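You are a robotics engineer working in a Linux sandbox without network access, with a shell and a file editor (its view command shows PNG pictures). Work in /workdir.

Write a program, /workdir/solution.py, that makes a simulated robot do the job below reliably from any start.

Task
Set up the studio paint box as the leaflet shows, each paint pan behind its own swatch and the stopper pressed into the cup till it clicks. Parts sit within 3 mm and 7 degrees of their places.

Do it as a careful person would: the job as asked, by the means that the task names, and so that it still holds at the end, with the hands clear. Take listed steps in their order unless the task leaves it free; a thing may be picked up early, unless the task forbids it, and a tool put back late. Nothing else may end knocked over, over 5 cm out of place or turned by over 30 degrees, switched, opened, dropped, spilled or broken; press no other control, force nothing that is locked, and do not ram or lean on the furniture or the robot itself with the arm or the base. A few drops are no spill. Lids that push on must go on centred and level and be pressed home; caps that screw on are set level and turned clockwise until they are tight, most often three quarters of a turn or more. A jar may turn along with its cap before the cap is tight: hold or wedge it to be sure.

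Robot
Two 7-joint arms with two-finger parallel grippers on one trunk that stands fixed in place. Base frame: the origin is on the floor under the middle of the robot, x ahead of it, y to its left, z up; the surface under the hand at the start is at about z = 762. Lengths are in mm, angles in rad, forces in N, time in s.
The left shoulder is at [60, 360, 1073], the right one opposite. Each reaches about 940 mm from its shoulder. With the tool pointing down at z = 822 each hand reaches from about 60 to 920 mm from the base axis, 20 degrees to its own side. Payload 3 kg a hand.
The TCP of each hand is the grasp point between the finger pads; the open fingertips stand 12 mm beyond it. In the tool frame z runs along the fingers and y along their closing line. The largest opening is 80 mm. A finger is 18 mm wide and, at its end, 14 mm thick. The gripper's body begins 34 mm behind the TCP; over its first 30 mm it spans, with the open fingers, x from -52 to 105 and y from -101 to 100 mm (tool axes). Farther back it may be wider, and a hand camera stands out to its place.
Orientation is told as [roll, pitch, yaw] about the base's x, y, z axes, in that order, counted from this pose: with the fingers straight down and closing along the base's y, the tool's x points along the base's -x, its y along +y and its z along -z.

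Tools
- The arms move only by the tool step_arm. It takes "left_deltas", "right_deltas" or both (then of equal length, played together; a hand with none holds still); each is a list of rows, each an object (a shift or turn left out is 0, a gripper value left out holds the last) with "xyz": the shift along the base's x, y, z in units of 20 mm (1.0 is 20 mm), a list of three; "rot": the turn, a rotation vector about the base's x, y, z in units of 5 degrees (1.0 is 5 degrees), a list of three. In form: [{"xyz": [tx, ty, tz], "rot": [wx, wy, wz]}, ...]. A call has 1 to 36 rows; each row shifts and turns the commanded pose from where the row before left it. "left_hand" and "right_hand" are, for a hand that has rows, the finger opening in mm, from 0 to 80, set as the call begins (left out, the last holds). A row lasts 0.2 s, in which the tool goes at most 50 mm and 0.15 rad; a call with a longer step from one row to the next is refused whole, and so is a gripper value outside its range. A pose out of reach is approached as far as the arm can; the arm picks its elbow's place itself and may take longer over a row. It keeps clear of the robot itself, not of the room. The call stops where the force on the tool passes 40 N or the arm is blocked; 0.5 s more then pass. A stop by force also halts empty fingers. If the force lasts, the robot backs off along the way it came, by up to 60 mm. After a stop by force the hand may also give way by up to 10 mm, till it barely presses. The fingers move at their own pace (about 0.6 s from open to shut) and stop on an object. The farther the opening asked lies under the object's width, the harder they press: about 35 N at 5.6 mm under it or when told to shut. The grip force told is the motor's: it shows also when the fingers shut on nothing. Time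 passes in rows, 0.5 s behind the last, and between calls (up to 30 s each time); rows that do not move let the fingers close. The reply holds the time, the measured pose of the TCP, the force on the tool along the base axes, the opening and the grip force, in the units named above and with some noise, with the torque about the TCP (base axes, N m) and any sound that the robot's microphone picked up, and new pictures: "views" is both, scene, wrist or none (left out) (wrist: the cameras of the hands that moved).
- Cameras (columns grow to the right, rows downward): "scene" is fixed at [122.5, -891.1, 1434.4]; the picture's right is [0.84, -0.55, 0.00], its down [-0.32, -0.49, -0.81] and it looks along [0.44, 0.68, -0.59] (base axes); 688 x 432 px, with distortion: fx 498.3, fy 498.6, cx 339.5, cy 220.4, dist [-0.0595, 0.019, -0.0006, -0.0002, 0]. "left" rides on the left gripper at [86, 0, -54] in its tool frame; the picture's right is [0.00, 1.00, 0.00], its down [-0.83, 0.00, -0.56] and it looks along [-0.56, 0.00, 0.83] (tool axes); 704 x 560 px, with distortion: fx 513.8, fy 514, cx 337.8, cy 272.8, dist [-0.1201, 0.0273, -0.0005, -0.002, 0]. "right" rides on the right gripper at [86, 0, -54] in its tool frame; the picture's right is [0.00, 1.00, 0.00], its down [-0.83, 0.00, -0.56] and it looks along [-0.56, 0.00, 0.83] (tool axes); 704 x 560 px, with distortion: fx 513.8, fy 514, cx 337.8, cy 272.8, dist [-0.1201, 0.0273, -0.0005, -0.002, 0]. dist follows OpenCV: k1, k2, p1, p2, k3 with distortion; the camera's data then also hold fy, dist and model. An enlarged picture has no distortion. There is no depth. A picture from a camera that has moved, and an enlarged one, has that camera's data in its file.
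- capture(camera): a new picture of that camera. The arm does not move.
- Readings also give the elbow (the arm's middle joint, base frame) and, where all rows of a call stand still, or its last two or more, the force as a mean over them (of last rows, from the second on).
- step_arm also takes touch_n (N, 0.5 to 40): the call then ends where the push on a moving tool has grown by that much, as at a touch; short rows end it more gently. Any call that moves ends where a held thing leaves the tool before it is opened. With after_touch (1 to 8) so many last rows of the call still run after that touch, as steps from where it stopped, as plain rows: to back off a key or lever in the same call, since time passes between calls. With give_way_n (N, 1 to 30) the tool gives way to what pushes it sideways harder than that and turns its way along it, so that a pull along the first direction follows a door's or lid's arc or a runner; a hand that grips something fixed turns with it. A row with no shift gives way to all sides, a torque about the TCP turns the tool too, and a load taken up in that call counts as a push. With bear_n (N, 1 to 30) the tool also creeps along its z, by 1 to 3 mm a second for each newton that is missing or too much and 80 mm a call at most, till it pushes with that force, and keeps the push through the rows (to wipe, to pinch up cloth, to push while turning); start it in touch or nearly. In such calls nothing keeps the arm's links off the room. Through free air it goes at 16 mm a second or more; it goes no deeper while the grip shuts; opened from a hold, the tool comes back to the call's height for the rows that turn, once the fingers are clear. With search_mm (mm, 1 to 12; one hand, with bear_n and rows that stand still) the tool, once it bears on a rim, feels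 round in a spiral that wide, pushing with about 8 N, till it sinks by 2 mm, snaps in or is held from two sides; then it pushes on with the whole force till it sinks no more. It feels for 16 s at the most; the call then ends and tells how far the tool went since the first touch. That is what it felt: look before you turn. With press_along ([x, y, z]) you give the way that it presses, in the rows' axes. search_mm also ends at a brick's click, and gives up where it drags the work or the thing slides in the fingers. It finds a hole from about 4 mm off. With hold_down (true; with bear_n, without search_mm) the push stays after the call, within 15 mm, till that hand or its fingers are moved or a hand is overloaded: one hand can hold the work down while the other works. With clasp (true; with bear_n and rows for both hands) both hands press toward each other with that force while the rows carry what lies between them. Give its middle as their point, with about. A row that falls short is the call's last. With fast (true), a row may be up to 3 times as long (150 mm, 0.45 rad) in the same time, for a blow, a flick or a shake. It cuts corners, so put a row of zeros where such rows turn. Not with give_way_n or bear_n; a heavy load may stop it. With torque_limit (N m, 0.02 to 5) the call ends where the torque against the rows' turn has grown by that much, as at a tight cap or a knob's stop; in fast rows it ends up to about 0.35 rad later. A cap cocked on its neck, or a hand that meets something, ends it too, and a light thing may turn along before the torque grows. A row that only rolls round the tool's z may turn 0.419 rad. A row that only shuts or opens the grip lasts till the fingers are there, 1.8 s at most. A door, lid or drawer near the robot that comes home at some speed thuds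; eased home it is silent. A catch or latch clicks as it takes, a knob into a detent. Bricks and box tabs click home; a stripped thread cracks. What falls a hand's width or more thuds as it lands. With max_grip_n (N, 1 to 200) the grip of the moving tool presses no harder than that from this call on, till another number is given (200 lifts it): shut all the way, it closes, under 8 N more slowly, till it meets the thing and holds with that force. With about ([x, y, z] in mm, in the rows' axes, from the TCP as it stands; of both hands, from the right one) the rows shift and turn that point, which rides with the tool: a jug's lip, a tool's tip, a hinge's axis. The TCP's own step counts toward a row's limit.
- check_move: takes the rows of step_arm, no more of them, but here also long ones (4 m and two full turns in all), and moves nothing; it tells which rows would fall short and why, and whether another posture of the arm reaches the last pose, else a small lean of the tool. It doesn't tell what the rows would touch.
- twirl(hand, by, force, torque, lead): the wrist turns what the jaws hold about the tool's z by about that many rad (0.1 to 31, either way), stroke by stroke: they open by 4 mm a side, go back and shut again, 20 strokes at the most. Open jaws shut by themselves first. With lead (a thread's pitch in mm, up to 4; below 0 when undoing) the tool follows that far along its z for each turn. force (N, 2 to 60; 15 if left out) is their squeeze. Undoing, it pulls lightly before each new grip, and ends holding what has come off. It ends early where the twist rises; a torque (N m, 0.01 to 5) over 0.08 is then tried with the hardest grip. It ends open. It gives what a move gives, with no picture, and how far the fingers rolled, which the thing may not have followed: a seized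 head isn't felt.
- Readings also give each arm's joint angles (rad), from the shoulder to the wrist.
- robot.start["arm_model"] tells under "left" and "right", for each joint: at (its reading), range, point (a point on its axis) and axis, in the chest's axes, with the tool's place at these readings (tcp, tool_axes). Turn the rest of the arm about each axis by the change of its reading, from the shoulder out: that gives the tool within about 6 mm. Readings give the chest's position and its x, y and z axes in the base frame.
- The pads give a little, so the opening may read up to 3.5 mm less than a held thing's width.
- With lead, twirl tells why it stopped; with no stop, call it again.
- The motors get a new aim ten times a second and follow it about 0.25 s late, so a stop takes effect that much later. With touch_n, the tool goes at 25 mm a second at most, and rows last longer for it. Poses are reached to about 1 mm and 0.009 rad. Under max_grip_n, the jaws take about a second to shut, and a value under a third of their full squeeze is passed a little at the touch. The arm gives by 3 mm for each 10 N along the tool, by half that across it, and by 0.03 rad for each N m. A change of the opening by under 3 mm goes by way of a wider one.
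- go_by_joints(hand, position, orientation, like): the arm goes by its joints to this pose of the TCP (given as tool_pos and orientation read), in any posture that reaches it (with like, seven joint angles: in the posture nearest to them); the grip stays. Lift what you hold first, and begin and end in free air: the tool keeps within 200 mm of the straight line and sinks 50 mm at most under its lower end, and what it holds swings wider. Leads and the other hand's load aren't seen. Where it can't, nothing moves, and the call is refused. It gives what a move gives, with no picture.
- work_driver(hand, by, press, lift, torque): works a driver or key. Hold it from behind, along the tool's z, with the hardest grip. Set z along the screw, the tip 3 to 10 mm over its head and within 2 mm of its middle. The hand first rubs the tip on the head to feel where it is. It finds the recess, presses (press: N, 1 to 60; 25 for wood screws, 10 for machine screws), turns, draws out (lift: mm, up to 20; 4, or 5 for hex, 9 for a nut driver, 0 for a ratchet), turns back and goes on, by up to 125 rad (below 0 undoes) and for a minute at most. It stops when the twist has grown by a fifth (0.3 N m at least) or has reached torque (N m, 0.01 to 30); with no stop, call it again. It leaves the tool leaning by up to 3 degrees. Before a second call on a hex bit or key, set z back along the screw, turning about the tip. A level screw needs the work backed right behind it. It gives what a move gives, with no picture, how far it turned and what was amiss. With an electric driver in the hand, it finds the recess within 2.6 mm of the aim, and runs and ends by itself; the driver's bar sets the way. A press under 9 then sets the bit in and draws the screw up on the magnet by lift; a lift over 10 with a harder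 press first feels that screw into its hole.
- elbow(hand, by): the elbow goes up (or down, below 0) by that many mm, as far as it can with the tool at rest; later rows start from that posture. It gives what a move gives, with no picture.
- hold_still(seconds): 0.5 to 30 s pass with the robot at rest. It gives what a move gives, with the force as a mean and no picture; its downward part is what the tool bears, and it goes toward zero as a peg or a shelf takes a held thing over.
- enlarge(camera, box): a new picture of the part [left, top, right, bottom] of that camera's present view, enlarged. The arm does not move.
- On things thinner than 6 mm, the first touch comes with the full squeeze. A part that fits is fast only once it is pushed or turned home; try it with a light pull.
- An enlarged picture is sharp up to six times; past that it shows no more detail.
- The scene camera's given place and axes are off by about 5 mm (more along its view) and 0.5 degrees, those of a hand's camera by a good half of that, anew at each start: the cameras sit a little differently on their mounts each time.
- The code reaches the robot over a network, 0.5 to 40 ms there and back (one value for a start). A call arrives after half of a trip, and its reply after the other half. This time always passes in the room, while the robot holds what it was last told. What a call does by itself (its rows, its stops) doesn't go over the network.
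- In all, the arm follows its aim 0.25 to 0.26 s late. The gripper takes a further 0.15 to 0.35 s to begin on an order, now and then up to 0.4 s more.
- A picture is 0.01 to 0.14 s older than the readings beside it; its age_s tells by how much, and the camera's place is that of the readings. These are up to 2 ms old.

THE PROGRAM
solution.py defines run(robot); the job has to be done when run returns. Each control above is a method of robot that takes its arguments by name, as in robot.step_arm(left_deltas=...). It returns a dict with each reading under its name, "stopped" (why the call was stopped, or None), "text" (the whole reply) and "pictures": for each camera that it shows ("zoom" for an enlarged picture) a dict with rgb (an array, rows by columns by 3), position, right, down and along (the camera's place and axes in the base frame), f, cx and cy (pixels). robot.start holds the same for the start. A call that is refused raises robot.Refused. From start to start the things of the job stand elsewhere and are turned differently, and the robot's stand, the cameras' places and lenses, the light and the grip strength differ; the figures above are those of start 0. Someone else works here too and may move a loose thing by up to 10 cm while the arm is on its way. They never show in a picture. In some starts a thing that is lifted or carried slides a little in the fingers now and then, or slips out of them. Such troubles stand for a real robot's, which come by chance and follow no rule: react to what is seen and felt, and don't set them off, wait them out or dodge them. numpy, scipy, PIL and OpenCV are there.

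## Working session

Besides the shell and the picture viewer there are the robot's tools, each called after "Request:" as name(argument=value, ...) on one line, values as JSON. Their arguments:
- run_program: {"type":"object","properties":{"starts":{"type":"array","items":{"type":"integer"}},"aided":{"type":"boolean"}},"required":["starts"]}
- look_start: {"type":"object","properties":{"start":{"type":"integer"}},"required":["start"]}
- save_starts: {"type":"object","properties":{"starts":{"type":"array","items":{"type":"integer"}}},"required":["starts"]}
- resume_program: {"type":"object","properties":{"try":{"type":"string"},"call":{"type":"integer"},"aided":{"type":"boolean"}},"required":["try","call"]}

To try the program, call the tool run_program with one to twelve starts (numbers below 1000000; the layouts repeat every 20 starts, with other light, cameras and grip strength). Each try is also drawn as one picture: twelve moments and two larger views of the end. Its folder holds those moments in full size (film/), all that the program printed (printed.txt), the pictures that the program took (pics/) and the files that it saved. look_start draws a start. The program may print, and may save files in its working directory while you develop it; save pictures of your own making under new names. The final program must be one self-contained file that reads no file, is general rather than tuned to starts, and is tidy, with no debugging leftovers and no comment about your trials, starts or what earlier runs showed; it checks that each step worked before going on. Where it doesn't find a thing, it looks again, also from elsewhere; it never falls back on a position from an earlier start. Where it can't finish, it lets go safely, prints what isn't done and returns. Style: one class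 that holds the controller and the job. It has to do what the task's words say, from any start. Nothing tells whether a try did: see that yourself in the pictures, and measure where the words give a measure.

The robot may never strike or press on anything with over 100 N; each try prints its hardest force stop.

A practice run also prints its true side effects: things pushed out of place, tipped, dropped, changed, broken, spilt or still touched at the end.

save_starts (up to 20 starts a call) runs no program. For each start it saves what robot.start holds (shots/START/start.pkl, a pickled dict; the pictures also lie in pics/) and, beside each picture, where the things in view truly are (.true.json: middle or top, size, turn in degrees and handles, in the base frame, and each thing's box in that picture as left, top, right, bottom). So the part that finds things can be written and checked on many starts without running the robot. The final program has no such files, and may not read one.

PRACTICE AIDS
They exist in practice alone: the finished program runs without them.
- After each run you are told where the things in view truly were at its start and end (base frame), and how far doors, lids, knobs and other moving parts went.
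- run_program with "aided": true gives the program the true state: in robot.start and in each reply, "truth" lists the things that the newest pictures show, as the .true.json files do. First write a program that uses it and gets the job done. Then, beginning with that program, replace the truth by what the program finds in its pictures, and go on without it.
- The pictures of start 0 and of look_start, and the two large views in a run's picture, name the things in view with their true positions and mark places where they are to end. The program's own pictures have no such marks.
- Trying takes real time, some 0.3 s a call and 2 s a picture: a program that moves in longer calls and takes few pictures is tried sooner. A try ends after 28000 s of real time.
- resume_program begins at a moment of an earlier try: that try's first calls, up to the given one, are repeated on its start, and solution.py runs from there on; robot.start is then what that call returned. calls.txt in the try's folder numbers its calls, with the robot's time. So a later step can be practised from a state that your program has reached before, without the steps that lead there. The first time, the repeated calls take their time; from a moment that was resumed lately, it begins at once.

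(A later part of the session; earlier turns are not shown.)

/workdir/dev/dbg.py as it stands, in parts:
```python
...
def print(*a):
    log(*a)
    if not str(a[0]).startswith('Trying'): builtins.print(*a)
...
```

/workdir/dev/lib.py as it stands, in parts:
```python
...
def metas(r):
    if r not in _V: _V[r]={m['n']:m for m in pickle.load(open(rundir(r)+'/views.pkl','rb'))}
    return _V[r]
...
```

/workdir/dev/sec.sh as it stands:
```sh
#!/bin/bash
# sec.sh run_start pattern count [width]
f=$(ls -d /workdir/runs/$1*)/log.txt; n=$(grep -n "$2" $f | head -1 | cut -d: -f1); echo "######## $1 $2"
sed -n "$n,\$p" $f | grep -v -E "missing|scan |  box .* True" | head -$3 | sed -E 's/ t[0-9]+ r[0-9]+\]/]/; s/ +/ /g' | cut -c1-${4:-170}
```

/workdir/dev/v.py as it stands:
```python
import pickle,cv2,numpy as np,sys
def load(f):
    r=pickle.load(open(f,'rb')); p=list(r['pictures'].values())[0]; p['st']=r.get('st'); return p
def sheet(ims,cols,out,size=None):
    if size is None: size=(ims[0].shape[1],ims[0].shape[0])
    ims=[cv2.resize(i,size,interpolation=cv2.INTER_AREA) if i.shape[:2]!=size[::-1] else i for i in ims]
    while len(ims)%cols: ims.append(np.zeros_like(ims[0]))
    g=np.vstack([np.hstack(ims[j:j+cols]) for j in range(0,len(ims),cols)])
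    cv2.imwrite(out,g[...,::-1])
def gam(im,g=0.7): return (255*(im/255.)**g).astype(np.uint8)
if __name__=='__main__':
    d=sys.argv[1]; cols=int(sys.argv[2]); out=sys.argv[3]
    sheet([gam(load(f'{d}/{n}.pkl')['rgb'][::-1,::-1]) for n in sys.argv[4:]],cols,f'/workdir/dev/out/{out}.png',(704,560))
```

```bash
cd /workdir; cat dev/brushdrop.py; bash dev/sec.sh 018_start201 "DROP 0" 110 220
```

```text
# practice only: once the job is done, the brush is taken again and let go on its way, several times
Base = Dev
class Dev(Base):
    origin = None
    def lift(s, part):
        if part.shape is BRUSH and s.origin is None: s.origin = part.pose.copy()
        super().lift(part)
    def measure_strayed(s, part):
        g = part.pose; t = time.time()
        try: super().measure_strayed(part)
        finally:
            tr = s.truth(part); s.last.meta['strayed'] = (g, part.pose, tr)
            s.say('  STRAYED', P(g), part.pose is not None and P(part.pose), 'top %.2f' % max([l[3] for l in s.last.log], default=0), tr and (tr['centre'], tr.get('tilt')), '%.0fs' % (time.time() - t))
    def plan_drag(s, part):
        t = time.time(); p = super().plan_drag(part)
        s.say('  DRAG plan', P(inv(s.box) @ part.pose), p and (p.arm.name, P(inv(s.box) @ p.tool @ DOWN), (s.box[:3, :3].T @ p.stroke[:3, 3]).round()), '%.1fs' % (time.time() - t)); return p
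    def stand_back(s):
        rng = np.random.default_rng(int(time.time() * 1000) % 2**31); part = s.parts[-1]
        spots = [(-40, rng.uniform(43, 55)), (-40, rng.uniform(-22, -6))]; rng.shuffle(spots)
        try:
            for n in range(7):
                if not part.home: break
                plan = s.grasp(part, False); s.lift(part); turn = plan.put.turn
                goal = s.aloft(part, s.box @ part.seat @ turn, 20); d = np.zeros(3)
                u, v, _ = apply(inv(s.box), goal[:3, 3])
                if n in (1, 4):
                    here = pose(s.box[:3, :3] @ (rng.uniform(-5, 20), spots[n // 4][1] - 70, -10)) @ goal
                else:
                    via = pose(s.box[:3, :3] @ (np.clip(u, -116, 25) - u, np.clip(v, -46, 0) - v, 0)) @ goal
                    a = s.aloft(part, s.origin @ turn, 20)
                    for _ in range(50):
                        f = rng.uniform(0, 1.0); A, B, f = (a, via, f / 0.8) if f < 0.8 else (via, goal, (f - 0.8) / 0.2)
                        here = advanced(A, gap(A, B) * f); d = gap(A, B)[:3]; d *= 20 / norm(d)
                        if s.strain(s.arm, here) < np.inf: break
                s.travel(here)
                s.load = None; s.say('DROP', n, P(inv(s.box) @ part.pose), d)
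                s.step([{'xyz': (d / 20).tolist()}] * 2, 35)
                part.pose = s.tool @ part.hold; s.forget(part); s.tries = 0
                s.bring_home(part); print('drop', n, 'recovered')
            s.inspect()
        except (Mishap, s.robot.Refused) as e: print('drop', n, 'FAILED', e)
        super().stand_back()
    def find_again(s, part):
        s.tries = getattr(s, 'tries', 0) + 1
        if part.shape is BRUSH and s.tries > 8: return
        super().find_again(part)
######## 018_start201 DROP 0
[445] DROP 0 (-134.6 27.9 33.2 y0.0 t12.1) [ -5.1 -19.3 -0. ]
[446] == brush right [0.01, 0.56, 0.34, 2.07, -0.63, 0.4, -0.72]
[450] see BRUSH brush (646.5 -119.4 782.9 y-85.2 t1.3) s0.59/0.91 v0.49 [ 4. -11.6 -10.3] [(0.19, 'brush')]
[451] see BRUSH brush (648.6 -116.7 774.8 y-84.8 t0.0) s0.98/0.97 v0.38 [ 2.2 -10.5 -1.8] [(0.18, 'brush')]
[454] see BRUSH brush (641.8 -121.1 781.7 y-89.7 t1.5) s0.53/0.91 v0.52 [ -0.4 -16.1 -11.4] [(0.32, 'brush')]
[455] see BRUSH brush (642.0 -115.6 772.5 y-89.6 t1.3) s0.55/0.98 v0.45 [ -0.1 -14.8 -4.1] [(0.28, 'brush')]
[456] see BRUSH brush (642.0 -115.8 772.9 y-89.6 t1.2) s0.58/0.99 v0.45 [ 0. -14.6 -3.8] [(0.26, 'brush')]
[459] see BRUSH brush (642.3 -118.4 797.2 y-85.7 t0.0) s0.67/0.69 v0.95 [-2.1 2.3 4. ] [(0.12, 'brush')]
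[460] see BRUSH brush (641.5 -116.6 800.2 y-85.7 t0.0) s0.69/0.69 v0.95 [-2.4 3.4 7.1] [(0.12, 'brush')]
[461] see BRUSH brush (641.9 -117.8 798.7 y-85.8 t0.0) s0.70/0.70 v0.95 [-2.2 2.3 5.5] [(0.13, 'brush')]
[464] see BRUSH None (625.6 249.5 775.4 y179.8 t0.0) s0.53/0.56 v0.95 [ 1.8 -0.2 -1.3] []
[465] see BRUSH brush (640.9 -136.1 793.6 y-90.7 t0.0) s0.88/0.85 v0.36 [-1.7 12.5 0.4] [(0.39, 'brush')]
[466] see BRUSH None (625.4 249.6 775.2 y179.8 t0.0) s0.52/0.51 v0.95 [ 2. -0.1 -1.4] []
[473] see BRUSH brush (661.3 -114.7 774.1 y-76.3 t0.0) s0.89/0.88 v0.39 [ 2.6 -7.8 -2.5] [(0.23, 'brush')]
[474] see BRUSH brush (657.9 -113.4 778.1 y-80.3 t5.2) s0.61/0.87 v0.67 [ 12.5 -3.8 -15.1] [(0.24, 'brush')]
[475] see BRUSH brush (661.2 -114.0 774.1 y-76.7 t0.7) s0.84/0.87 v0.39 [ 3.2 -5.9 -2.6] [(0.25, 'brush')]
[476] see BRUSH brush (657.5 -113.4 778.5 y-80.7 t5.8) s0.59/0.85 v0.69 [ 12.8 -4.4 -14.6] [(0.25, 'brush')]
[479] see BRUSH brush (650.9 -121.1 782.9 y-81.5 t1.6) s0.70/0.93 v0.47 [ 8.6 -14.9 -10.3] [(0.32, 'brush')]
[480] see BRUSH brush (651.1 -101.8 776.6 y-80.2 t0.0) s0.65/0.67 v0.40 [ 0.4 0.1 -0.1] [(0.2, 'brush')]
[481] see BRUSH brush (651.1 -101.9 776.5 y-80.3 t0.0) s0.62/0.62 v0.40 [ 0.2 0. -0.1] [(0.19, 'brush')]
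[482] see BRUSH brush (645.5 -104.4 787.8 y-80.3 t0.0) s0.65/0.62 v0.46 [ 1.5 1.7 -5.3] [(0.21, 'brush')]
[485] see BRUSH brush (641.1 -120.6 783.7 y-90.5 t1.4) s0.55/0.84 v0.53 [ -0.7 -15.1 -9.4] [(0.27, 'brush')]
[486] see BRUSH brush (640.6 -116.7 773.9 y-90.6 t0.0) s0.93/0.92 v0.38 [ -0.2 -10.3 -2.7] [(0.23, 'brush')]
[487] see BRUSH brush (640.7 -116.6 773.7 y-90.6 t0.0) s0.89/0.92 v0.38 [ -0.2 -10.8 -3. ] [(0.23, 'brush')]
[488] see BRUSH brush (640.7 -116.6 773.8 y-90.6 t0.0) s0.92/0.90 v0.38 [ -0.2 -11.4 -2.8] [(0.23, 'brush')]
[491] see BRUSH None (632.9 -97.6 776.4 y-97.6 t0.0) s0.57/0.57 v0.42 [ 1.1 3.6 -0.2] []
[492] see BRUSH brush (633.4 -121.7 784.6 y-97.3 t1.5) s0.58/0.67 v0.49 [ -7.2 -18. -8.6] [(0.31, 'brush')]
[493] see BRUSH None (634.2 -92.4 777.7 y-99.1 t0.0) s0.53/0.53 v0.48 [1.2 9. 1. ] []
[496] see BRUSH brush (641.5 -117.9 800.3 y-87.0 t0.0) s0.73/0.75 v0.94 [-1.2 3.2 7.1] [(0.16, 'brush')]
[497] see BRUSH brush (641.5 -118.0 800.5 y-87.0 t0.0) s0.72/0.74 v0.93 [-1.9 4.1 7.3] [(0.17, 'brush')]
[502] see BRUSH brush (658.7 -96.1 775.8 y-73.2 t0.0) s0.91/0.92 v0.27 [-0.1 -0. -0.8] [(0.24, 'brush')]
[503] see BRUSH brush (647.0 -101.9 789.5 y-73.3 t0.0) s0.77/0.80 v0.56 [ 2. 2.3 -3.7] [(0.25, 'brush')]
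[506] see BRUSH brush (648.1 -115.2 789.1 y-78.0 t0.0) s0.77/0.78 v0.43 [ 3.7 1.3 -4.1] [(0.21, 'brush')]
[511] see BRUSH brush (658.8 247.9 776.9 y179.6 t0.0) s0.75/0.76 v0.45 [-0.9 -0.1 0.2] [(0.26, 'brush')]
[516] see BRUSH None (645.9 -95.8 776.9 y-85.0 t0.0) s0.51/0.51 v0.47 [-0.6 -0. 0.2] []
[517] see BRUSH None (642.8 -101.6 790.1 y-84.7 t0.0) s0.52/0.47 v0.56 [ 0.4 2.3 -3. ] []
[521] see BRUSH None (734.3 257.8 772.4 y-2.8 t0.0) s0.56/0.50 v0.95 [ 1.8 2.4 -4.3] []
[522] see BRUSH None (732.5 257.4 774.6 y-2.8 t0.0) s0.55/0.51 v0.95 [-0. 2.2 -2.1] []
[523] see BRUSH None (738.8 259.2 766.4 y-2.6 t0.2) s0.50/0.54 v0.94 [ 4. 3.1 -10.3] []
[524] see BRUSH None (735.4 258.1 771.2 y-2.7 t0.0) s0.57/0.51 v0.95 [ 3.3 1.5 -5.5] []
[536] see BRUSH brush (646.4 -119.0 789.7 y-81.5 t0.0) s0.81/0.79 v0.45 [ 1.1 10.2 -3.5] [(0.2, 'brush')]
[545] see BRUSH None (643.2 -88.3 776.3 y-87.5 t0.0) s0.39/0.40 v0.49 [-0.4 -0.1 -0.4] []
[546] see BRUSH None (642.1 -102.1 791.0 y-87.3 t0.0) s0.44/0.44 v0.56 [ 0.6 -4.7 -2.1] []
[550] see BRUSH brush (737.5 259.0 767.5 y-2.6 t1.0) s0.57/0.61 v0.95 [ 5.3 1.1 -9.2] [(0.3, 'brush')]
[551] see BRUSH None (694.7 260.4 771.9 y-1.9 t0.0) s0.61/0.63 v0.95 [ 1.7 -2.6 -4.7] [(0.6, 'brush')]
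[552] see BRUSH None (733.1 259.2 765.3 y-2.8 t0.7) s0.43/0.58 v0.95 [ 0.6 1.8 -11.4] []
[553] see BRUSH brush (738.1 259.0 766.6 y-2.6 t1.0) s0.57/0.64 v0.95 [ 5.5 0.7 -10. ] [(0.28, 'brush')]
drop 0 FAILED the brush cannot be put in its place
Not done: brush
[557] end
```

```bash
cd /workdir; bash dev/sec.sh 018_start214 "DROP 2" 90 220; ls runs/018_start214 runs/018_start201 | head -40
```

```text
######## 018_start214 DROP 2
[596] DROP 2 (-157.5 28.6 33.4 y1.3 t12.1) [ -5.3 -19.3 -0. ]
[597] == brush right [0.43, 0.8, -0.02, 1.58, -0.14, 0.58, -1.03]
[601] see BRUSH brush (748.6 -68.1 779.0 y-85.0 t5.1) s0.64/0.93 v0.63 [ 7.1 -7. -15. ] [(0.27, 'brush')]
[602] see BRUSH brush (750.7 -69.9 775.7 y-82.3 t0.0) s0.98/0.99 v0.40 [ 2.6 -8.6 -1.8] [(0.25, 'brush')]
[603] see BRUSH brush (750.6 -69.9 775.7 y-82.4 t0.0) s0.99/0.99 v0.40 [ 2.5 -9.1 -1.7] [(0.25, 'brush')]
[604] see BRUSH brush (748.7 -67.9 778.9 y-85.0 t5.2) s0.64/0.93 v0.63 [ 7.7 -6.4 -15.1] [(0.26, 'brush')]
[607] see BRUSH brush (738.9 -73.7 781.5 y-90.5 t1.4) s0.56/0.92 v0.56 [ -0.1 -13. -12.4] [(0.29, 'brush')]
[608] see BRUSH brush (738.8 -70.6 773.8 y-90.5 t0.0) s1.00/1.00 v0.39 [ 0.2 -12.4 -3.7] [(0.28, 'brush')]
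[609] see BRUSH brush (738.8 -70.8 774.1 y-90.5 t0.0) s1.00/1.00 v0.39 [ 0.2 -14. -3.3] [(0.29, 'brush')]
[613] see BRUSH brush (833.4 305.8 772.8 y-2.8 t0.0) s0.60/0.60 v0.95 [ 0.6 3.9 -4.6] [(0.18, 'brush')]
[614] see BRUSH brush (833.8 306.1 772.5 y-2.8 t0.0) s0.62/0.62 v0.95 [ 3. 2.5 -5. ] [(0.2, 'brush')]
[615] see BRUSH brush (833.7 306.0 772.5 y-2.8 t0.0) s0.62/0.61 v0.95 [ 1.3 3.3 -4.9] [(0.19, 'brush')]
[616] see BRUSH brush (741.1 -83.5 798.3 y-85.3 t2.7) s0.72/0.84 v0.83 [-1.1 -1.6 4.3] [(0.17, 'brush')]
[619] see BRUSH brush (739.9 -79.1 801.2 y-90.4 t0.0) s0.89/0.88 v0.80 [-2.1 1.9 7.2] [(0.21, 'brush')]
[620] see BRUSH brush (739.9 -79.3 801.0 y-90.5 t0.0) s0.90/0.88 v0.80 [-2.1 2. 7. ] [(0.23, 'brush')]
[621] see BRUSH brush (739.9 -79.9 800.6 y-90.5 t0.0) s0.90/0.88 v0.80 [-2. 2.9 6.7] [(0.24, 'brush')]
[625] see BRUSH brush (743.6 -44.4 778.2 y-84.5 t0.0) s0.65/0.64 v0.39 [-0.8 -0.1 0.7] [(0.2, 'brush')]
[626] see BRUSH brush (740.4 -55.0 790.7 y-84.3 t0.0) s0.69/0.69 v0.43 [ 1. -1.6 -3.2] [(0.26, 'brush')]
[629] see BRUSH brush (739.4 -35.1 776.2 y-89.5 t0.0) s0.67/0.69 v0.32 [-0.6 -0. -1.2] [(0.18, 'brush')]
[630] see BRUSH brush (827.5 -396.3 774.5 y-89.9 t0.0) s0.68/0.70 v0.74 [ 1. -1.2 -2.9] [(0.35, 'brush')]
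[633] see BRUSH brush (756.8 -67.2 774.4 y-78.6 t0.9) s0.92/0.96 v0.42 [ 1.4 -0.9 -3. ] [(0.28, 'brush')]
[634] see BRUSH brush (756.2 -67.9 775.5 y-77.9 t0.0) s0.92/0.94 v0.42 [ 1. -1.6 -2. ] [(0.25, 'brush')]
[635] see BRUSH brush (752.8 -68.8 780.3 y-80.1 t3.1) s0.65/0.81 v0.69 [ 11. -6.2 -13.7] [(0.28, 'brush')]
[636] see BRUSH brush (752.5 -68.8 780.7 y-80.2 t3.2) s0.65/0.80 v0.70 [ 11.2 -5.2 -13.2] [(0.29, 'brush')]
[639] see BRUSH brush (750.5 -69.8 774.4 y-82.0 t0.0) s0.94/0.97 v0.40 [ 3.4 -12.1 -3.1] [(0.28, 'brush')]
[640] see BRUSH brush (741.9 -59.4 789.1 y-81.7 t0.0) s0.62/0.59 v0.61 [ 2.4 1.3 -4.9] [(0.22, 'brush')]
[641] see BRUSH brush (751.0 -68.1 772.8 y-82.7 t1.2) s0.63/1.00 v0.46 [ 4.1 -11. -4.6] [(0.24, 'brush')]
[642] see BRUSH brush (742.1 -59.4 788.7 y-81.7 t0.0) s0.63/0.58 v0.59 [ 2. 1.1 -5.2] [(0.23, 'brush')]
[645] see BRUSH brush (742.2 -72.3 778.3 y-88.3 t1.1) s0.61/0.99 v0.45 [ 0.1 -11.4 0.9] [(0.27, 'brush')]
[646] see BRUSH brush (741.4 -66.9 783.6 y-89.4 t9.7) s0.59/0.87 v0.58 [ 2.2 -5.1 -10.4] [(0.27, 'brush')]
[647] see BRUSH brush (741.8 -59.4 779.2 y-87.8 t0.0) s0.61/0.59 v0.46 [1.5 0.2 1.8] [(0.22, 'brush')]
[648] see BRUSH None (1009.3 -26.5 779.6 y-96.7 t0.0) s0.34/0.36 v0.95 [ 0.4 -2.8 2.2] []
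[651] see BRUSH brush (743.3 -72.6 793.3 y-81.2 t0.0) s0.79/0.78 v0.68 [ 1.4 -2.2 -0.7] [(0.15, 'brush')]
[657] STRAYED (743.3 -72.6 793.3 y-81.2 t0.0) False top 0.45 ([740.0, -67.0, 798.0], 74) 17s
Trying again: the brush is not where it was
[660] see BRUSH brush (747.6 -72.1 781.2 y-83.4 t1.1) s0.82/0.96 v0.49 [ 6. -8. -12.7] [(0.26, 'brush')]
[661] see BRUSH brush (749.9 -69.9 775.3 y-82.9 t0.0) s0.96/0.98 v0.41 [ 2.1 -8.2 -2.1] [(0.26, 'brush')]
[662] see BRUSH brush (742.8 -62.1 789.6 y-82.4 t0.0) s0.64/0.65 v0.57 [ 1.7 1.2 -4.3] [(0.23, 'brush')]
[663] see BRUSH brush (749.9 -69.8 775.2 y-82.9 t0.0) s0.99/1.00 v0.41 [ 2.4 -7.8 -2.2] [(0.23, 'brush')]
[666] see BRUSH brush (738.3 -70.4 774.1 y-90.8 t0.0) s1.00/1.00 v0.40 [ 0.4 -11.7 -3.4] [(0.25, 'brush')]
[667] see BRUSH brush (738.5 -72.9 780.8 y-90.8 t1.4) s0.57/0.99 v0.46 [ 0.3 -11.5 -13.2] [(0.28, 'brush')]
[668] see BRUSH brush (738.5 -73.1 781.1 y-90.8 t1.4) s0.60/0.97 v0.53 [ -1.6 -11.2 -12.8] [(0.28, 'brush')]
[672] see BRUSH None (833.8 306.3 772.3 y-2.8 t0.0) s0.60/0.62 v0.95 [ 0.1 4.1 -5.1] []
[673] see BRUSH brush (833.8 306.4 772.3 y-2.8 t0.0) s0.61/0.63 v0.95 [ 1.2 3.5 -5.2] [(0.18, 'brush')]
[674] see BRUSH brush (836.7 308.1 768.8 y-2.8 t0.2) s0.61/0.64 v0.95 [ 5. 4.2 -8.7] [(0.17, 'brush')]
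[675] see BRUSH brush (834.5 306.8 771.6 y-2.8 t0.0) s0.62/0.63 v0.95 [ 1.2 3.9 -5.9] [(0.19, 'brush')]
[678] see BRUSH brush (740.0 -74.2 798.4 y-90.6 t0.0) s0.84/0.83 v0.78 [-0.7 7.1 4.4] [(0.24, 'brush')]
[679] see BRUSH brush (740.0 -74.5 798.1 y-90.6 t0.0) s0.80/0.81 v0.78 [-0.7 8.2 4.1] [(0.24, 'brush')]
[680] see BRUSH brush (739.9 -74.5 798.1 y-90.7 t0.0) s0.78/0.79 v0.78 [-0.7 7. 4.2] [(0.24, 'brush')]
[684] see BRUSH None (743.0 -43.1 778.5 y-85.1 t0.0) s0.57/0.58 v0.45 [0.1 0. 1. ] []
[685] see BRUSH brush (740.5 -54.4 790.1 y-85.1 t0.0) s0.60/0.58 v0.49 [ 1.6 0.4 -3.8] [(0.26, 'brush')]
[688] see BRUSH brush (738.8 -36.9 776.3 y-89.5 t0.5) s0.63/0.69 v0.38 [ 0. -0. -1.1] [(0.23, 'brush')]
[691] see BRUSH brush (756.3 -67.5 775.0 y-79.0 t0.8) s0.89/0.94 v0.42 [ 1.5 -3.1 -2.4] [(0.29, 'brush')]
[692] see BRUSH brush (750.7 -71.1 783.9 y-79.3 t1.4) s0.65/0.79 v0.62 [ 8.4 -8.2 -10. ] [(0.36, 'brush')]
[693] see BRUSH brush (755.7 -68.2 776.0 y-78.4 t0.0) s0.89/0.92 v0.42 [ 2.1 -3.7 -1.5] [(0.27, 'brush')]
[694] see BRUSH brush (755.9 -68.1 775.8 y-78.4 t0.0) s0.90/0.92 v0.42 [ 1.2 -2.7 -1.7] [(0.28, 'brush')]
[697] see BRUSH brush (742.4 -59.9 788.1 y-82.1 t0.0) s0.62/0.60 v0.55 [ 1.8 2. -5.9] [(0.22, 'brush')]
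[698] see BRUSH brush (750.6 -68.1 772.5 y-83.0 t1.1) s0.65/0.99 v0.45 [ 3.8 -8.8 -5. ] [(0.26, 'brush')]
[699] see BRUSH brush (750.5 -69.1 773.0 y-82.6 t0.0) s1.00/1.00 v0.40 [ 2.4 -10.7 -4.4] [(0.26, 'brush')]
[700] see BRUSH brush (742.2 -60.0 788.6 y-82.1 t0.0) s0.64/0.62 v0.55 [ 2.1 2.3 -5.3] [(0.23, 'brush')]
[705] see BRUSH brush (743.4 -72.6 793.1 y-81.2 t0.0) s0.79/0.80 v0.68 [ 1.4 -1.2 -0.8] [(0.14, 'brush')]
[711] STRAYED (743.4 -72.6 793.1 y-81.2 t0.0) False top 0.45 ([740.0, -67.0, 798.0], 74) 27s
Trying again: the brush is not where it was
[714] see BRUSH brush (747.6 -72.3 781.1 y-83.4 t1.0) s0.87/0.93 v0.40 [ 5.9 -8.5 -12.8] [(0.23, 'brush')]
[715] see BRUSH brush (746.6 -73.4 783.7 y-83.5 t1.3) s0.63/0.86 v0.56 [ 5.7 -10.6 -10.2] [(0.24, 'brush')]
[716] see BRUSH brush (749.9 -70.0 775.2 y-83.0 t0.0) s0.97/0.99 v0.40 [ 2.1 -8.6 -2.2] [(0.26, 'brush')]
[717] see BRUSH brush (749.8 -70.1 775.5 y-82.9 t0.0) s0.94/0.96 v0.40 [ 2.5 -8.6 -1.9] [(0.26, 'brush')]
[720] see BRUSH brush (738.4 -73.8 782.0 y-90.8 t1.3) s0.60/0.94 v0.53 [ -1.3 -11.2 -11.9] [(0.29, 'brush')]
[721] see BRUSH brush (738.1 -70.8 774.6 y-90.8 t0.0) s1.00/1.00 v0.39 [ -1.1 -11.8 -2.9] [(0.27, 'brush')]
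[722] see BRUSH brush (738.1 -70.6 774.1 y-90.8 t0.0) s1.00/1.00 v0.39 [ 0.7 -10.8 -3.4] [(0.26, 'brush')]
[723] see BRUSH brush (738.1 -70.8 774.5 y-90.8 t0.0) s1.00/1.00 v0.39 [ -1.1 -12.4 -2.9] [(0.27, 'brush')]
[727] see BRUSH brush (833.1 305.7 773.4 y-2.8 t0.0) s0.63/0.64 v0.95 [ 0.7 4.3 -4.1] [(0.18, 'brush')]
[728] see BRUSH brush (833.7 306.1 772.7 y-2.8 t0.0) s0.62/0.63 v0.95 [ 3.1 3.6 -4.7] [(0.18, 'brush')]
[729] see BRUSH brush (833.8 306.1 772.6 y-2.8 t0.0) s0.62/0.63 v0.95 [ 3.3 3. -4.8] [(0.18, 'brush')]
[730] see BRUSH brush (741.7 -88.1 798.0 y-84.7 t0.0) s0.85/0.85 v0.95 [-0.2 -5.6 4. ] [(0.22, 'brush')]
[733] see BRUSH brush (740.0 -74.0 798.7 y-90.5 t0.0) s0.85/0.81 v0.78 [-0.4 8.5 4.8] [(0.24, 'brush')]
[734] see BRUSH brush (740.0 -73.8 798.9 y-90.6 t0.0) s0.79/0.77 v0.78 [-0.5 9. 4.9] [(0.24, 'brush')]
[738] see BRUSH None (743.4 -44.4 778.3 y-85.1 t0.0) s0.57/0.56 v0.46 [-0.3 -0. 0.9] []
[739] see BRUSH None (740.8 -54.2 789.9 y-85.0 t0.0) s0.58/0.57 v0.50 [ 1.5 1.6 -4.1] []
[742] see BRUSH brush (738.9 -35.7 776.9 y-90.0 t0.0) s0.64/0.61 v0.38 [-0.2 -0. -0.5] [(0.21, 'brush')]
[745] see BRUSH brush (755.9 -67.7 775.3 y-78.3 t0.0) s0.92/0.94 v0.42 [ 1.4 -2.8 -2.2] [(0.28, 'brush')]
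[746] see BRUSH brush (756.3 -67.2 774.5 y-79.0 t0.9) s0.94/0.98 v0.42 [ 2.1 -2.3 -3. ] [(0.28, 'brush')]
[747] see BRUSH brush (750.1 -71.1 784.1 y-79.2 t1.4) s0.63/0.80 v0.62 [ 8.1 -8.8 -9.9] [(0.34, 'brush')]
[748] see BRUSH brush (750.2 -71.0 784.0 y-79.4 t1.5) s0.64/0.80 v0.62 [ 8.5 -7.7 -9.9] [(0.35, 'brush')]
[751] see BRUSH brush (748.1 -57.6 774.9 y-82.4 t0.0) s0.69/0.70 v0.45 [ 1. 1.7 -2.5] [(0.24, 'brush')]
[752] see BRUSH brush (747.1 -73.4 781.4 y-83.4 t1.6) s0.60/0.90 v0.52 [ 6.3 -11.6 -12.6] [(0.31, 'brush')]
[753] see BRUSH brush (750.1 -69.9 773.7 y-82.7 t0.0) s1.00/1.00 v0.40 [ 3.3 -11.3 -3.8] [(0.27, 'brush')]
[754] see BRUSH brush (748.7 -65.5 775.5 y-86.0 t7.1) s0.57/0.95 v0.54 [ 8.3 -3.3 -18.5] [(0.26, 'brush')]
[757] see BRUSH brush (741.1 -58.0 778.8 y-88.7 t0.6) s0.65/0.69 v0.46 [-0.3 0. 1.3] [(0.26, 'brush')]
[760] see BRUSH brush (743.4 -72.7 793.5 y-81.2 t0.0) s0.79/0.80 v0.68 [ 1. -2.1 -0.4] [(0.14, 'brush')]
runs/018_start201:
calls.txt
film
film.png
log.txt
pics
printed.txt
solution.py
views.pkl

runs/018_start214:
calls.txt
film
film.png
log.txt
pics
printed.txt
solution.py
views.pkl
```

```bash
cd /workdir; cat dev/sh.py; cd dev; python sh.py 3 18.214:619 18.214:655 18.214:656 18.214:657 18.201:459 18.201:496; sed -n 1,222p ../src/vis.py
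```

```text
# sh.py cols run:n[:k] ...   k = index of logged fit, 'a' all over .5, '-' none; default best
from lib import *
ims=[]
NM={p.name:[k for k in ('PAN','WHITE_PAN','DISH','CUP','STOPPER','BRUSH') if globals()[k] is p.shape][0] for p in parts_in_order()}
for a in sys.argv[2:]:
    r,n,*k=a.split(':'); v=getview(r,int(n)); L=v.m['log']
    L=[] if k in (['-'],['b']) or not L else [l for l in L if l[3]>.5] if k==['a'] else [L[int(k[0])]] if k else [max(L,key=lambda l:l[3])]
    if k==['b']: L=[(NM[n0]+'.tumbled',None,T,0) for n0,_,_,_,_,_,T,_ in v.m['best'] if T is not None]
    ims.append(draw(v,[(eval(l[0]),l[2],'%s %.2f'%(l[0][:3],l[3])) for l in L],title=a))
sheet(ims,int(sys.argv[1]),'/workdir/dev/out/a.png',(704,560))


# ---------------------------------------------------------------- vision
# A view is a picture with its camera. An edge's contrast is 1 where it gets whiter outward,
# -1 where it gets darker outward and 0 where above all the hue changes.

GRAIN = 2.0             # spacing of the lattice on which a tumbled part is looked for


def camera_of(shot):
    eye = pose(shot["position"])
    eye[:3, :3] = Rotation.from_matrix(np.transpose([shot["right"], shot["down"], shot["along"]])).as_matrix()
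    return Record(rgb=cv2.GaussianBlur(shot["rgb"].astype(np.float32), (0, 0), 0.7), eye=eye,
                  focal=np.array([shot["f"], shot.get("fy", shot["f"])]), centre=np.array([shot["cx"], shot["cy"]]),
                  dist=np.array(shot.get("dist", np.zeros(5)), float))


def project(view, points, eye=None):
    """Pixel places of points of the base frame."""
    q = apply(inv(view.eye if eye is None else eye), points)
    depth = np.maximum(q[..., 2], 1.0)
    x, y = (q[..., 0] / depth).clip(-1.5, 1.5), (q[..., 1] / depth).clip(-1.5, 1.5)
    k1, k2, p1, p2, k3 = view.dist
    r = x * x + y * y
    gain = 1 + r * (k1 + r * (k2 + r * k3))
    return np.stack([x * gain + 2 * p1 * x * y + p2 * (r + 2 * x * x),
                     y * gain + 2 * p2 * x * y + p1 * (r + 2 * y * y)], -1) * view.focal + view.centre


def sample(image, uv):
    values = cv2.remap(image, uv.reshape(-1, *uv.shape[-2:]).astype(np.float32, copy=False), None, cv2.INTER_LINEAR,
                       borderMode=cv2.BORDER_REPLICATE)
    return values.reshape(uv.shape[:-1] + image.shape[2:])


def in_sight(view, uv):
    return ((uv > 5) & (uv < np.array(view.rgb.shape[1::-1]) - 6)).all(-1)


def visible(view, points, others=()):
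    return in_sight(view, project(view, points)) & ~hidden(points, view.eye[:3, 3], view.fingers + list(others), 0.3)


def colours_at(view, points):
    return sample(view.rgb, project(view, points))


def colour_at(view, points):
    return np.median(colours_at(view, points), 0)


def colour_gap(a, b, brightness=0.3):
    """How unlike colours are in hue and, with some weight, in brightness."""
    a, b = a + 4, b + 4
    top_a, top_b = a.max(-1, keepdims=True), b.max(-1, keepdims=True)
    return np.hypot(norm(a / top_a - b / top_b, axis=-1), brightness * np.log(top_a / top_b)[..., 0])


def shows_seam(view, T, points, along):
    """Whether a thin dark line runs along a good part of some level loop."""
    offsets = np.arange(-1, 1.01, 0.05)[:, None] * np.cross(along, (0, 0, 1))[:, None]
    profile = colours_at(view, apply(T, points[:, None] + offsets)).mean(2)
    dip = (np.minimum(profile[:, :-12], profile[:, 12:]) - profile[:, 6:-6]).max(1)
    return np.mean(dip > 0.015 * profile.mean(1)) > 0.2


def level_grid(centre, span, grain):
    ticks = np.arange(-span, span, grain)
    return np.dstack([*np.meshgrid(ticks, ticks), np.zeros((len(ticks),) * 2)]) + centre


def responses(view, grid, outlines):
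    """For each flat outline, how well the picture's edges run along it round each point of a level grid."""
    uv, grain = project(view, grid), grid[0, 1, 0] - grid[0, 0, 0]
    blur = 0.4 * grain * view.focal[0] / norm(grid.mean((0, 1)) - view.eye[:3, 3])
    plan = sample(cv2.GaussianBlur(view.rgb, (0, 0), blur), uv)
    slope = (cv2.Sobel(plan, -1, 1, 0) + 1j * cv2.Sobel(plan, -1, 0, 1)) / 8
    field = (slope ** 2).mean(2) / ((abs(slope) ** 2).mean(2) + 2.0 ** 2) * in_sight(view, uv)
    size = fft.next_fast_len(len(grid))
    spectrum = fft.fft2(gaussian_filter(field, 0.6).astype(np.complex64), (size, size))
    for points, along in outlines:
        cells = np.rint(points[:, :2] / grain).astype(int) % size
        kernel = np.zeros_like(spectrum)
        np.add.at(kernel, tuple(cells.T[::-1]), np.exp(2j * np.arctan2(-along[:, 0], along[:, 1])) / len(cells))
        yield fft.ifft2(spectrum * fft.fft2(kernel).conj()).real[:len(grid), :len(grid)].copy()


def on_level(points, eye, z):
    """Where the lines of sight through some points meet a level."""
    return eye + (points - eye) * (z - eye[2]) / (points - eye)[..., 2:]


def sightings(shape, view, level, count):
    """Upright poses, standing at the given level, at which the top of a shape matches the picture best."""
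    eye, ray = view.eye[:3, 3], view.eye[:3, 2]
    centre = on_level(eye + ray, eye, level + shape.outline[0][0, 2])
    grid = level_grid(centre, 0.85 * norm(centre - eye), shape.grain)
    outlines = [[apply(pose(yaw=yaw), column) for column in shape.outline[:2]] for yaw in shape.yaws]
    best, best_yaw = np.zeros((2, *grid.shape[:2]))
    for yaw, score in zip(shape.yaws, responses(view, grid, outlines)):
        best_yaw[score > best], best = yaw, np.maximum(best, score)
    j, i = np.nonzero((best == cv2.dilate(best, np.ones((9, 9)))) & (best > 0.2))
    return [Record(pose=pose((*grid[j[k], i[k], :2], level), best_yaw[j[k], i[k]]), score=best[j[k], i[k]])
            for k in np.argsort(-best[j, i])[:count]]


def tumbled_sightings(shape, views, lattice, bonus, count):
    """Poses, any way up and with their middle on a lattice, at which a shape matches some pictures best."""
    centre = lattice.mean((0, 1, 2))
    poses = [pose(centre, yaw) @ attitude @ inv(pose(shape.middle))
             for attitude, yaw in product(shape.attitudes, range(0, 360, 15))]

    def outline(T, view):
        points, along, _, _ = own_edges(shape, T, view)
        here, ahead = (on_level(apply(T, points + by * along), view.eye[:3, 3], centre[2]) for by in (0, 0.1))
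        return here - centre, ahead - here

    def scores(view):
        cast = on_level(lattice, view.eye[:3, 3], centre[2])
        grid = level_grid(centre, abs(cast - centre).max() + 35, GRAIN)
        cells = ((cast - grid[0, 0])[..., :2] / GRAIN).astype(np.float32)
        return (sample(score, cells) for score in responses(view, grid, (outline(T, view) for T in poses)))

    found = []
    for T, *each in zip(poses, *map(scores, views)):
        merit = sum(each) / len(each) + bonus
        found.append((merit.max(), pose(lattice.reshape(-1, 3)[merit.argmax()] - centre) @ T))
    return [T for _, T in sorted(found, key=lambda pair: -pair[0])[:count]]


def brightest_outline(shape, view, places, yaws):
    """Of some poses, the one at which a shape's flat outline has white within and dark without."""
    points, along, _ = (column[::10] for column in shape.marks)
    normal = np.cross(points - points.mean(0), along).sum(0)
    outward = np.cross(along, normal / norm(normal))
    white = cv2.GaussianBlur(view.rgb.min(2), (0, 0), 1.5)
    best = []
    for yaw in yaws:
        inner, outer = (project(view, places[:, None] + apply(pose(yaw=yaw), points + side * outward))
                        for side in (-3, 3))
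        score = (np.tanh((sample(white, inner) - sample(white, outer)) / 25) * in_sight(view, outer)).mean(1)
        best.append((score.max(), yaw, score.argmax()))
    _, yaw, k = max(best)
    return pose(places[k], yaw)


def own_edges(shape, T, view):
    """The edge points that a shape turns to the eye, in its own frame, their directions, contrasts and share."""
    edges = [shape.marks] if shape.marks else []
    for s in shape.solids if shape.silhouette is not None else []:
        q = apply(inv(view.eye) @ T, s.points)
        outermost = cv2.convexHull((q[:, :2] / q[:, 2:]).astype(np.float32), None, True, False)[:, 0]
        edges.append(marks((s.points[outermost], shape.silhouette)))
    points, along, contrast = (np.concatenate(column) for column in zip(*edges))
    keep = ~hidden(points, apply(inv(T), view.eye[:3, 3]), shape.solids, -0.25)
    return points[keep], along[keep], contrast[keep], keep.mean()


def model_edges(shape, T, view, others):
    """Those of a shape's own edges that nothing else hides."""
    points, along, contrast, share = own_edges(shape, T, view)
    keep = visible(view, apply(T, points), others)
    return points[keep], along[keep], contrast[keep], share * keep.mean()


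def find_edges(shape, T, view, others, reach):
    """For each visible edge point of a shape, the picture's best edge within reach mm of it."""
    points, along, contrast, share = model_edges(shape, T, view, others)
    if len(points) < 30:
        return None
    uv = project(view, apply(T, points))
    tangent = project(view, apply(T, points + 0.1 * along)) - uv
    tangent /= norm(tangent, axis=1, keepdims=True) + 1e-9
    normal = np.c_[-tangent[:, 1], tangent[:, 0]]
    scale = view.focal[0] / np.median(apply(inv(view.eye) @ T, points)[:, 2])
    span = max(reach * scale, 1.5)
    s = np.arange(-np.ceil(span) - 2, np.ceil(span) + 2.1, 0.5)
    line = uv[:, None] + s[:, None] * normal[:, None]
    profile = np.mean([sample(view.rgb, line + k * tangent[:, None]) for k in (-1.5, 0, 1.5)], 0)
    slope, s = profile[:, 4:] - profile[:, :-4], s[2:-2]
    white = profile.min(2)
    strength = np.where(contrast[:, None] == 0, np.hypot(3 * slope.std(2), 0.4 * slope.mean(2)),
                        contrast[:, None] * (white[:, 4:] - white[:, :-4]))
    peak = (strength[:, 1:-1] >= strength[:, :-2]) & (strength[:, 1:-1] > strength[:, 2:])
    merit = np.sqrt(strength[:, 1:-1].clip(0)) * peak * np.exp(-0.5 * (s[1:-1] / span) ** 2)
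    row, k = np.arange(len(uv)), merit.argmax(1) + 1
    before, top, after = (strength[row, k + i] for i in (-1, 0, 1))
    offset = s[k] + (0.25 * (before - after) / np.minimum(before - 2 * top + after, -1e-6)).clip(-0.5, 0.5)
    weight = (merit.max(1) > 0) * ((top - 2.0) / 8.0).clip(0, 1)
    return Record(points=points, uv=uv + offset[:, None] * normal, normal=normal, weight=weight,
                  view=view, scale=scale, share=share)


def misfit(edges, T, eye=None):
    """How far, in mm, the shape's edge points lie from the edges found for them."""
    return ((project(edges.view, apply(T, edges.points), eye) - edges.uv) * edges.normal).sum(1) / edges.scale


def solve(residual, weight, spread, soft, x):
    """Robust least squares; each unknown is expected within its spread of 0."""
    spread = np.asarray(spread, float)
    r = residual(x)
    J = np.array([(residual(x + step) - r) * 1e3 for step in np.diag(spread) * 1e-3]).T
    y = np.zeros(len(x))
    for _ in range(6):
        w = weight / (1 + ((r + J @ y) / soft) ** 2) / 0.5 ** 2
        y = np.linalg.solve(J.T @ (J * w[:, None]) + np.eye(len(x)), -J.T @ (w * r) - x / spread)
    return x + y * spread


def refine(shape, guess, views, others=(), reaches=(4, 2.5, 1.5, 1, 0.7, 0.6), freedom=1.0):
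    """Fit a shape to the edges in some pictures: its pose, the share of its edges in sight, and of those that agree."""
    x, spread = np.zeros(6), np.multiply(shape.spread, freedom)
    for reach in reaches:
        found = list(filter(None, (find_edges(shape, guess @ nudge(x), view, others, reach) for view in views)))
        if not found:
            return Record(pose=guess, share=0.0, score=0.0)
        x = solve(lambda x: np.concatenate([misfit(edges, guess @ nudge(x)) for edges in found]),
                  np.concatenate([edges.weight for edges in found]), spread, reach / 3, x)
    T = guess @ nudge(x)
    agree = [(edges.weight > 0.1) & (abs(misfit(edges, T)) < max(0.35, 1.2 / edges.scale)) for edges in found]
    return Record(pose=T, share=sum(edges.share for edges in found) / len(views), score=np.concatenate(agree).mean())Traceback (most recent call last):
  File "/workdir/dev/sh.py", line 6, in <module>
    r,n,*k=a.split(':'); v=getview(r,int(n)); L=v.m['log']
                           ~~~~~~~^^^^^^^^^^
  File "/workdir/dev/lib.py", line 12, in getview
    m=metas(r)[n]; F=sorted((f for f in glob.glob(f'{rundir(r)}/pics/*.png') if int(f.split('/')[-1].split('_')[0])>0),key=lambda f:int(f.split('/')[-1].split('_')[0])); f=F[list(metas(r)).index(n)]
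      ~~~~~~~~^^^
KeyError: 656
```

```bash
cd /workdir/dev; cat lib.py; python - <<'E'
from lib import *
print([k for k in metas('18.214') if 596<k<670])
print([k for k in metas('18.201') if 445<k<500])
E
```

```text
import sys,time,json,pickle,glob; sys.path.insert(0,'/workdir/dev')
exec(''.join(open(f'/workdir/src/{n}.py').read() for n in ('geo','vis','shapes','job')))
from v import load,sheet,gam
np.set_printoptions(suppress=True,linewidth=200,precision=2)
def rundir(r):
    a,_,b=str(r).partition('.'); return sorted(glob.glob(f'/workdir/runs/{int(a):03d}_start'+(b or '*')))[0]
_V={}
def metas(r):
    if r not in _V: _V[r]={m['n']:m for m in pickle.load(open(rundir(r)+'/views.pkl','rb'))}
    return _V[r]
def getview(r,n):
    m=metas(r)[n]; F=sorted((f for f in glob.glob(f'{rundir(r)}/pics/*.png') if int(f.split('/')[-1].split('_')[0])>0),key=lambda f:int(f.split('/')[-1].split('_')[0])); f=F[list(metas(r)).index(n)]
    j=json.load(open(f[:-3]+'json')); j['rgb']=cv2.imread(f)[...,::-1].copy()
    v=camera_of(j); v.raw=j['rgb']; v.eye=m['eye']; v.mounted=m['mounted']; v.fingers=moved(fingers(round(m['opening'])),m['tool']); v.m=m; return v
def around(v,but=None):
    m=v.m; S=[] if m['box'] is None else moved(BOX.solids,m['box'])
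    for p in parts_in_order():
        if m['parts'][p.name] is not None and p.name!=but: S+=moved(p.shape.solids,m['parts'][p.name])
    return S
def draw(view,items,g=.7,title=''):
    im=np.ascontiguousarray(gam(view.raw,g)[::-1,::-1]); H,W=im.shape[:2]
    for it in items:
        shape,T=it[:2]
        P,_,c,_=model_edges(shape,T,view,[])
        if len(P)==0: continue
        uv=[W-1,H-1]-project(view,apply(T,P))
        for (u,v),k in zip(uv,c): cv2.circle(im,(int(round(u*16)),int(round(v*16))),12,(255,0,0) if k<=0 else (255,255,0),-1,cv2.LINE_AA,4)
        if len(it)>2: cv2.putText(im,it[2],(max(0,int(uv[:,0].min())),max(12,int(uv[:,1].min())-2)),0,.45,(0,255,255),1,cv2.LINE_AA)
    cv2.putText(im,title,(5,H-8),0,.6,(0,255,0),2,cv2.LINE_AA)
    return im
def Pz(T): return '(%.1f %.1f %.1f y%.1f t%.1f)' % (*T[:3, 3], heading(T), angle(T[:3, 2], (0, 0, 1)))
[600, 601, 602, 603, 604, 606, 607, 608, 609, 612, 613, 614, 615, 616, 618, 619, 620, 621, 624, 625, 626, 628, 629, 630, 632, 633, 634, 635, 636, 638, 639, 640, 641, 642, 644, 645, 646, 647, 648, 650, 651, 653, 655, 657, 659, 660, 661, 662, 663, 665, 666, 667, 668]
[449, 450, 451, 453, 454, 455, 456, 458, 459, 460, 461, 463, 464, 465, 466, 468, 470, 472, 473, 474, 475, 476, 478, 479, 480, 481, 482, 484, 485, 486, 487, 488, 490, 491, 492, 493, 495, 496, 497, 499]
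```

```bash
cd /workdir/dev; python sh.py 3 18.214:618:- 18.214:653:- 18.214:655:- 18.214:657:- 18.201:458:- 18.201:459
```

```text
(no output)
```

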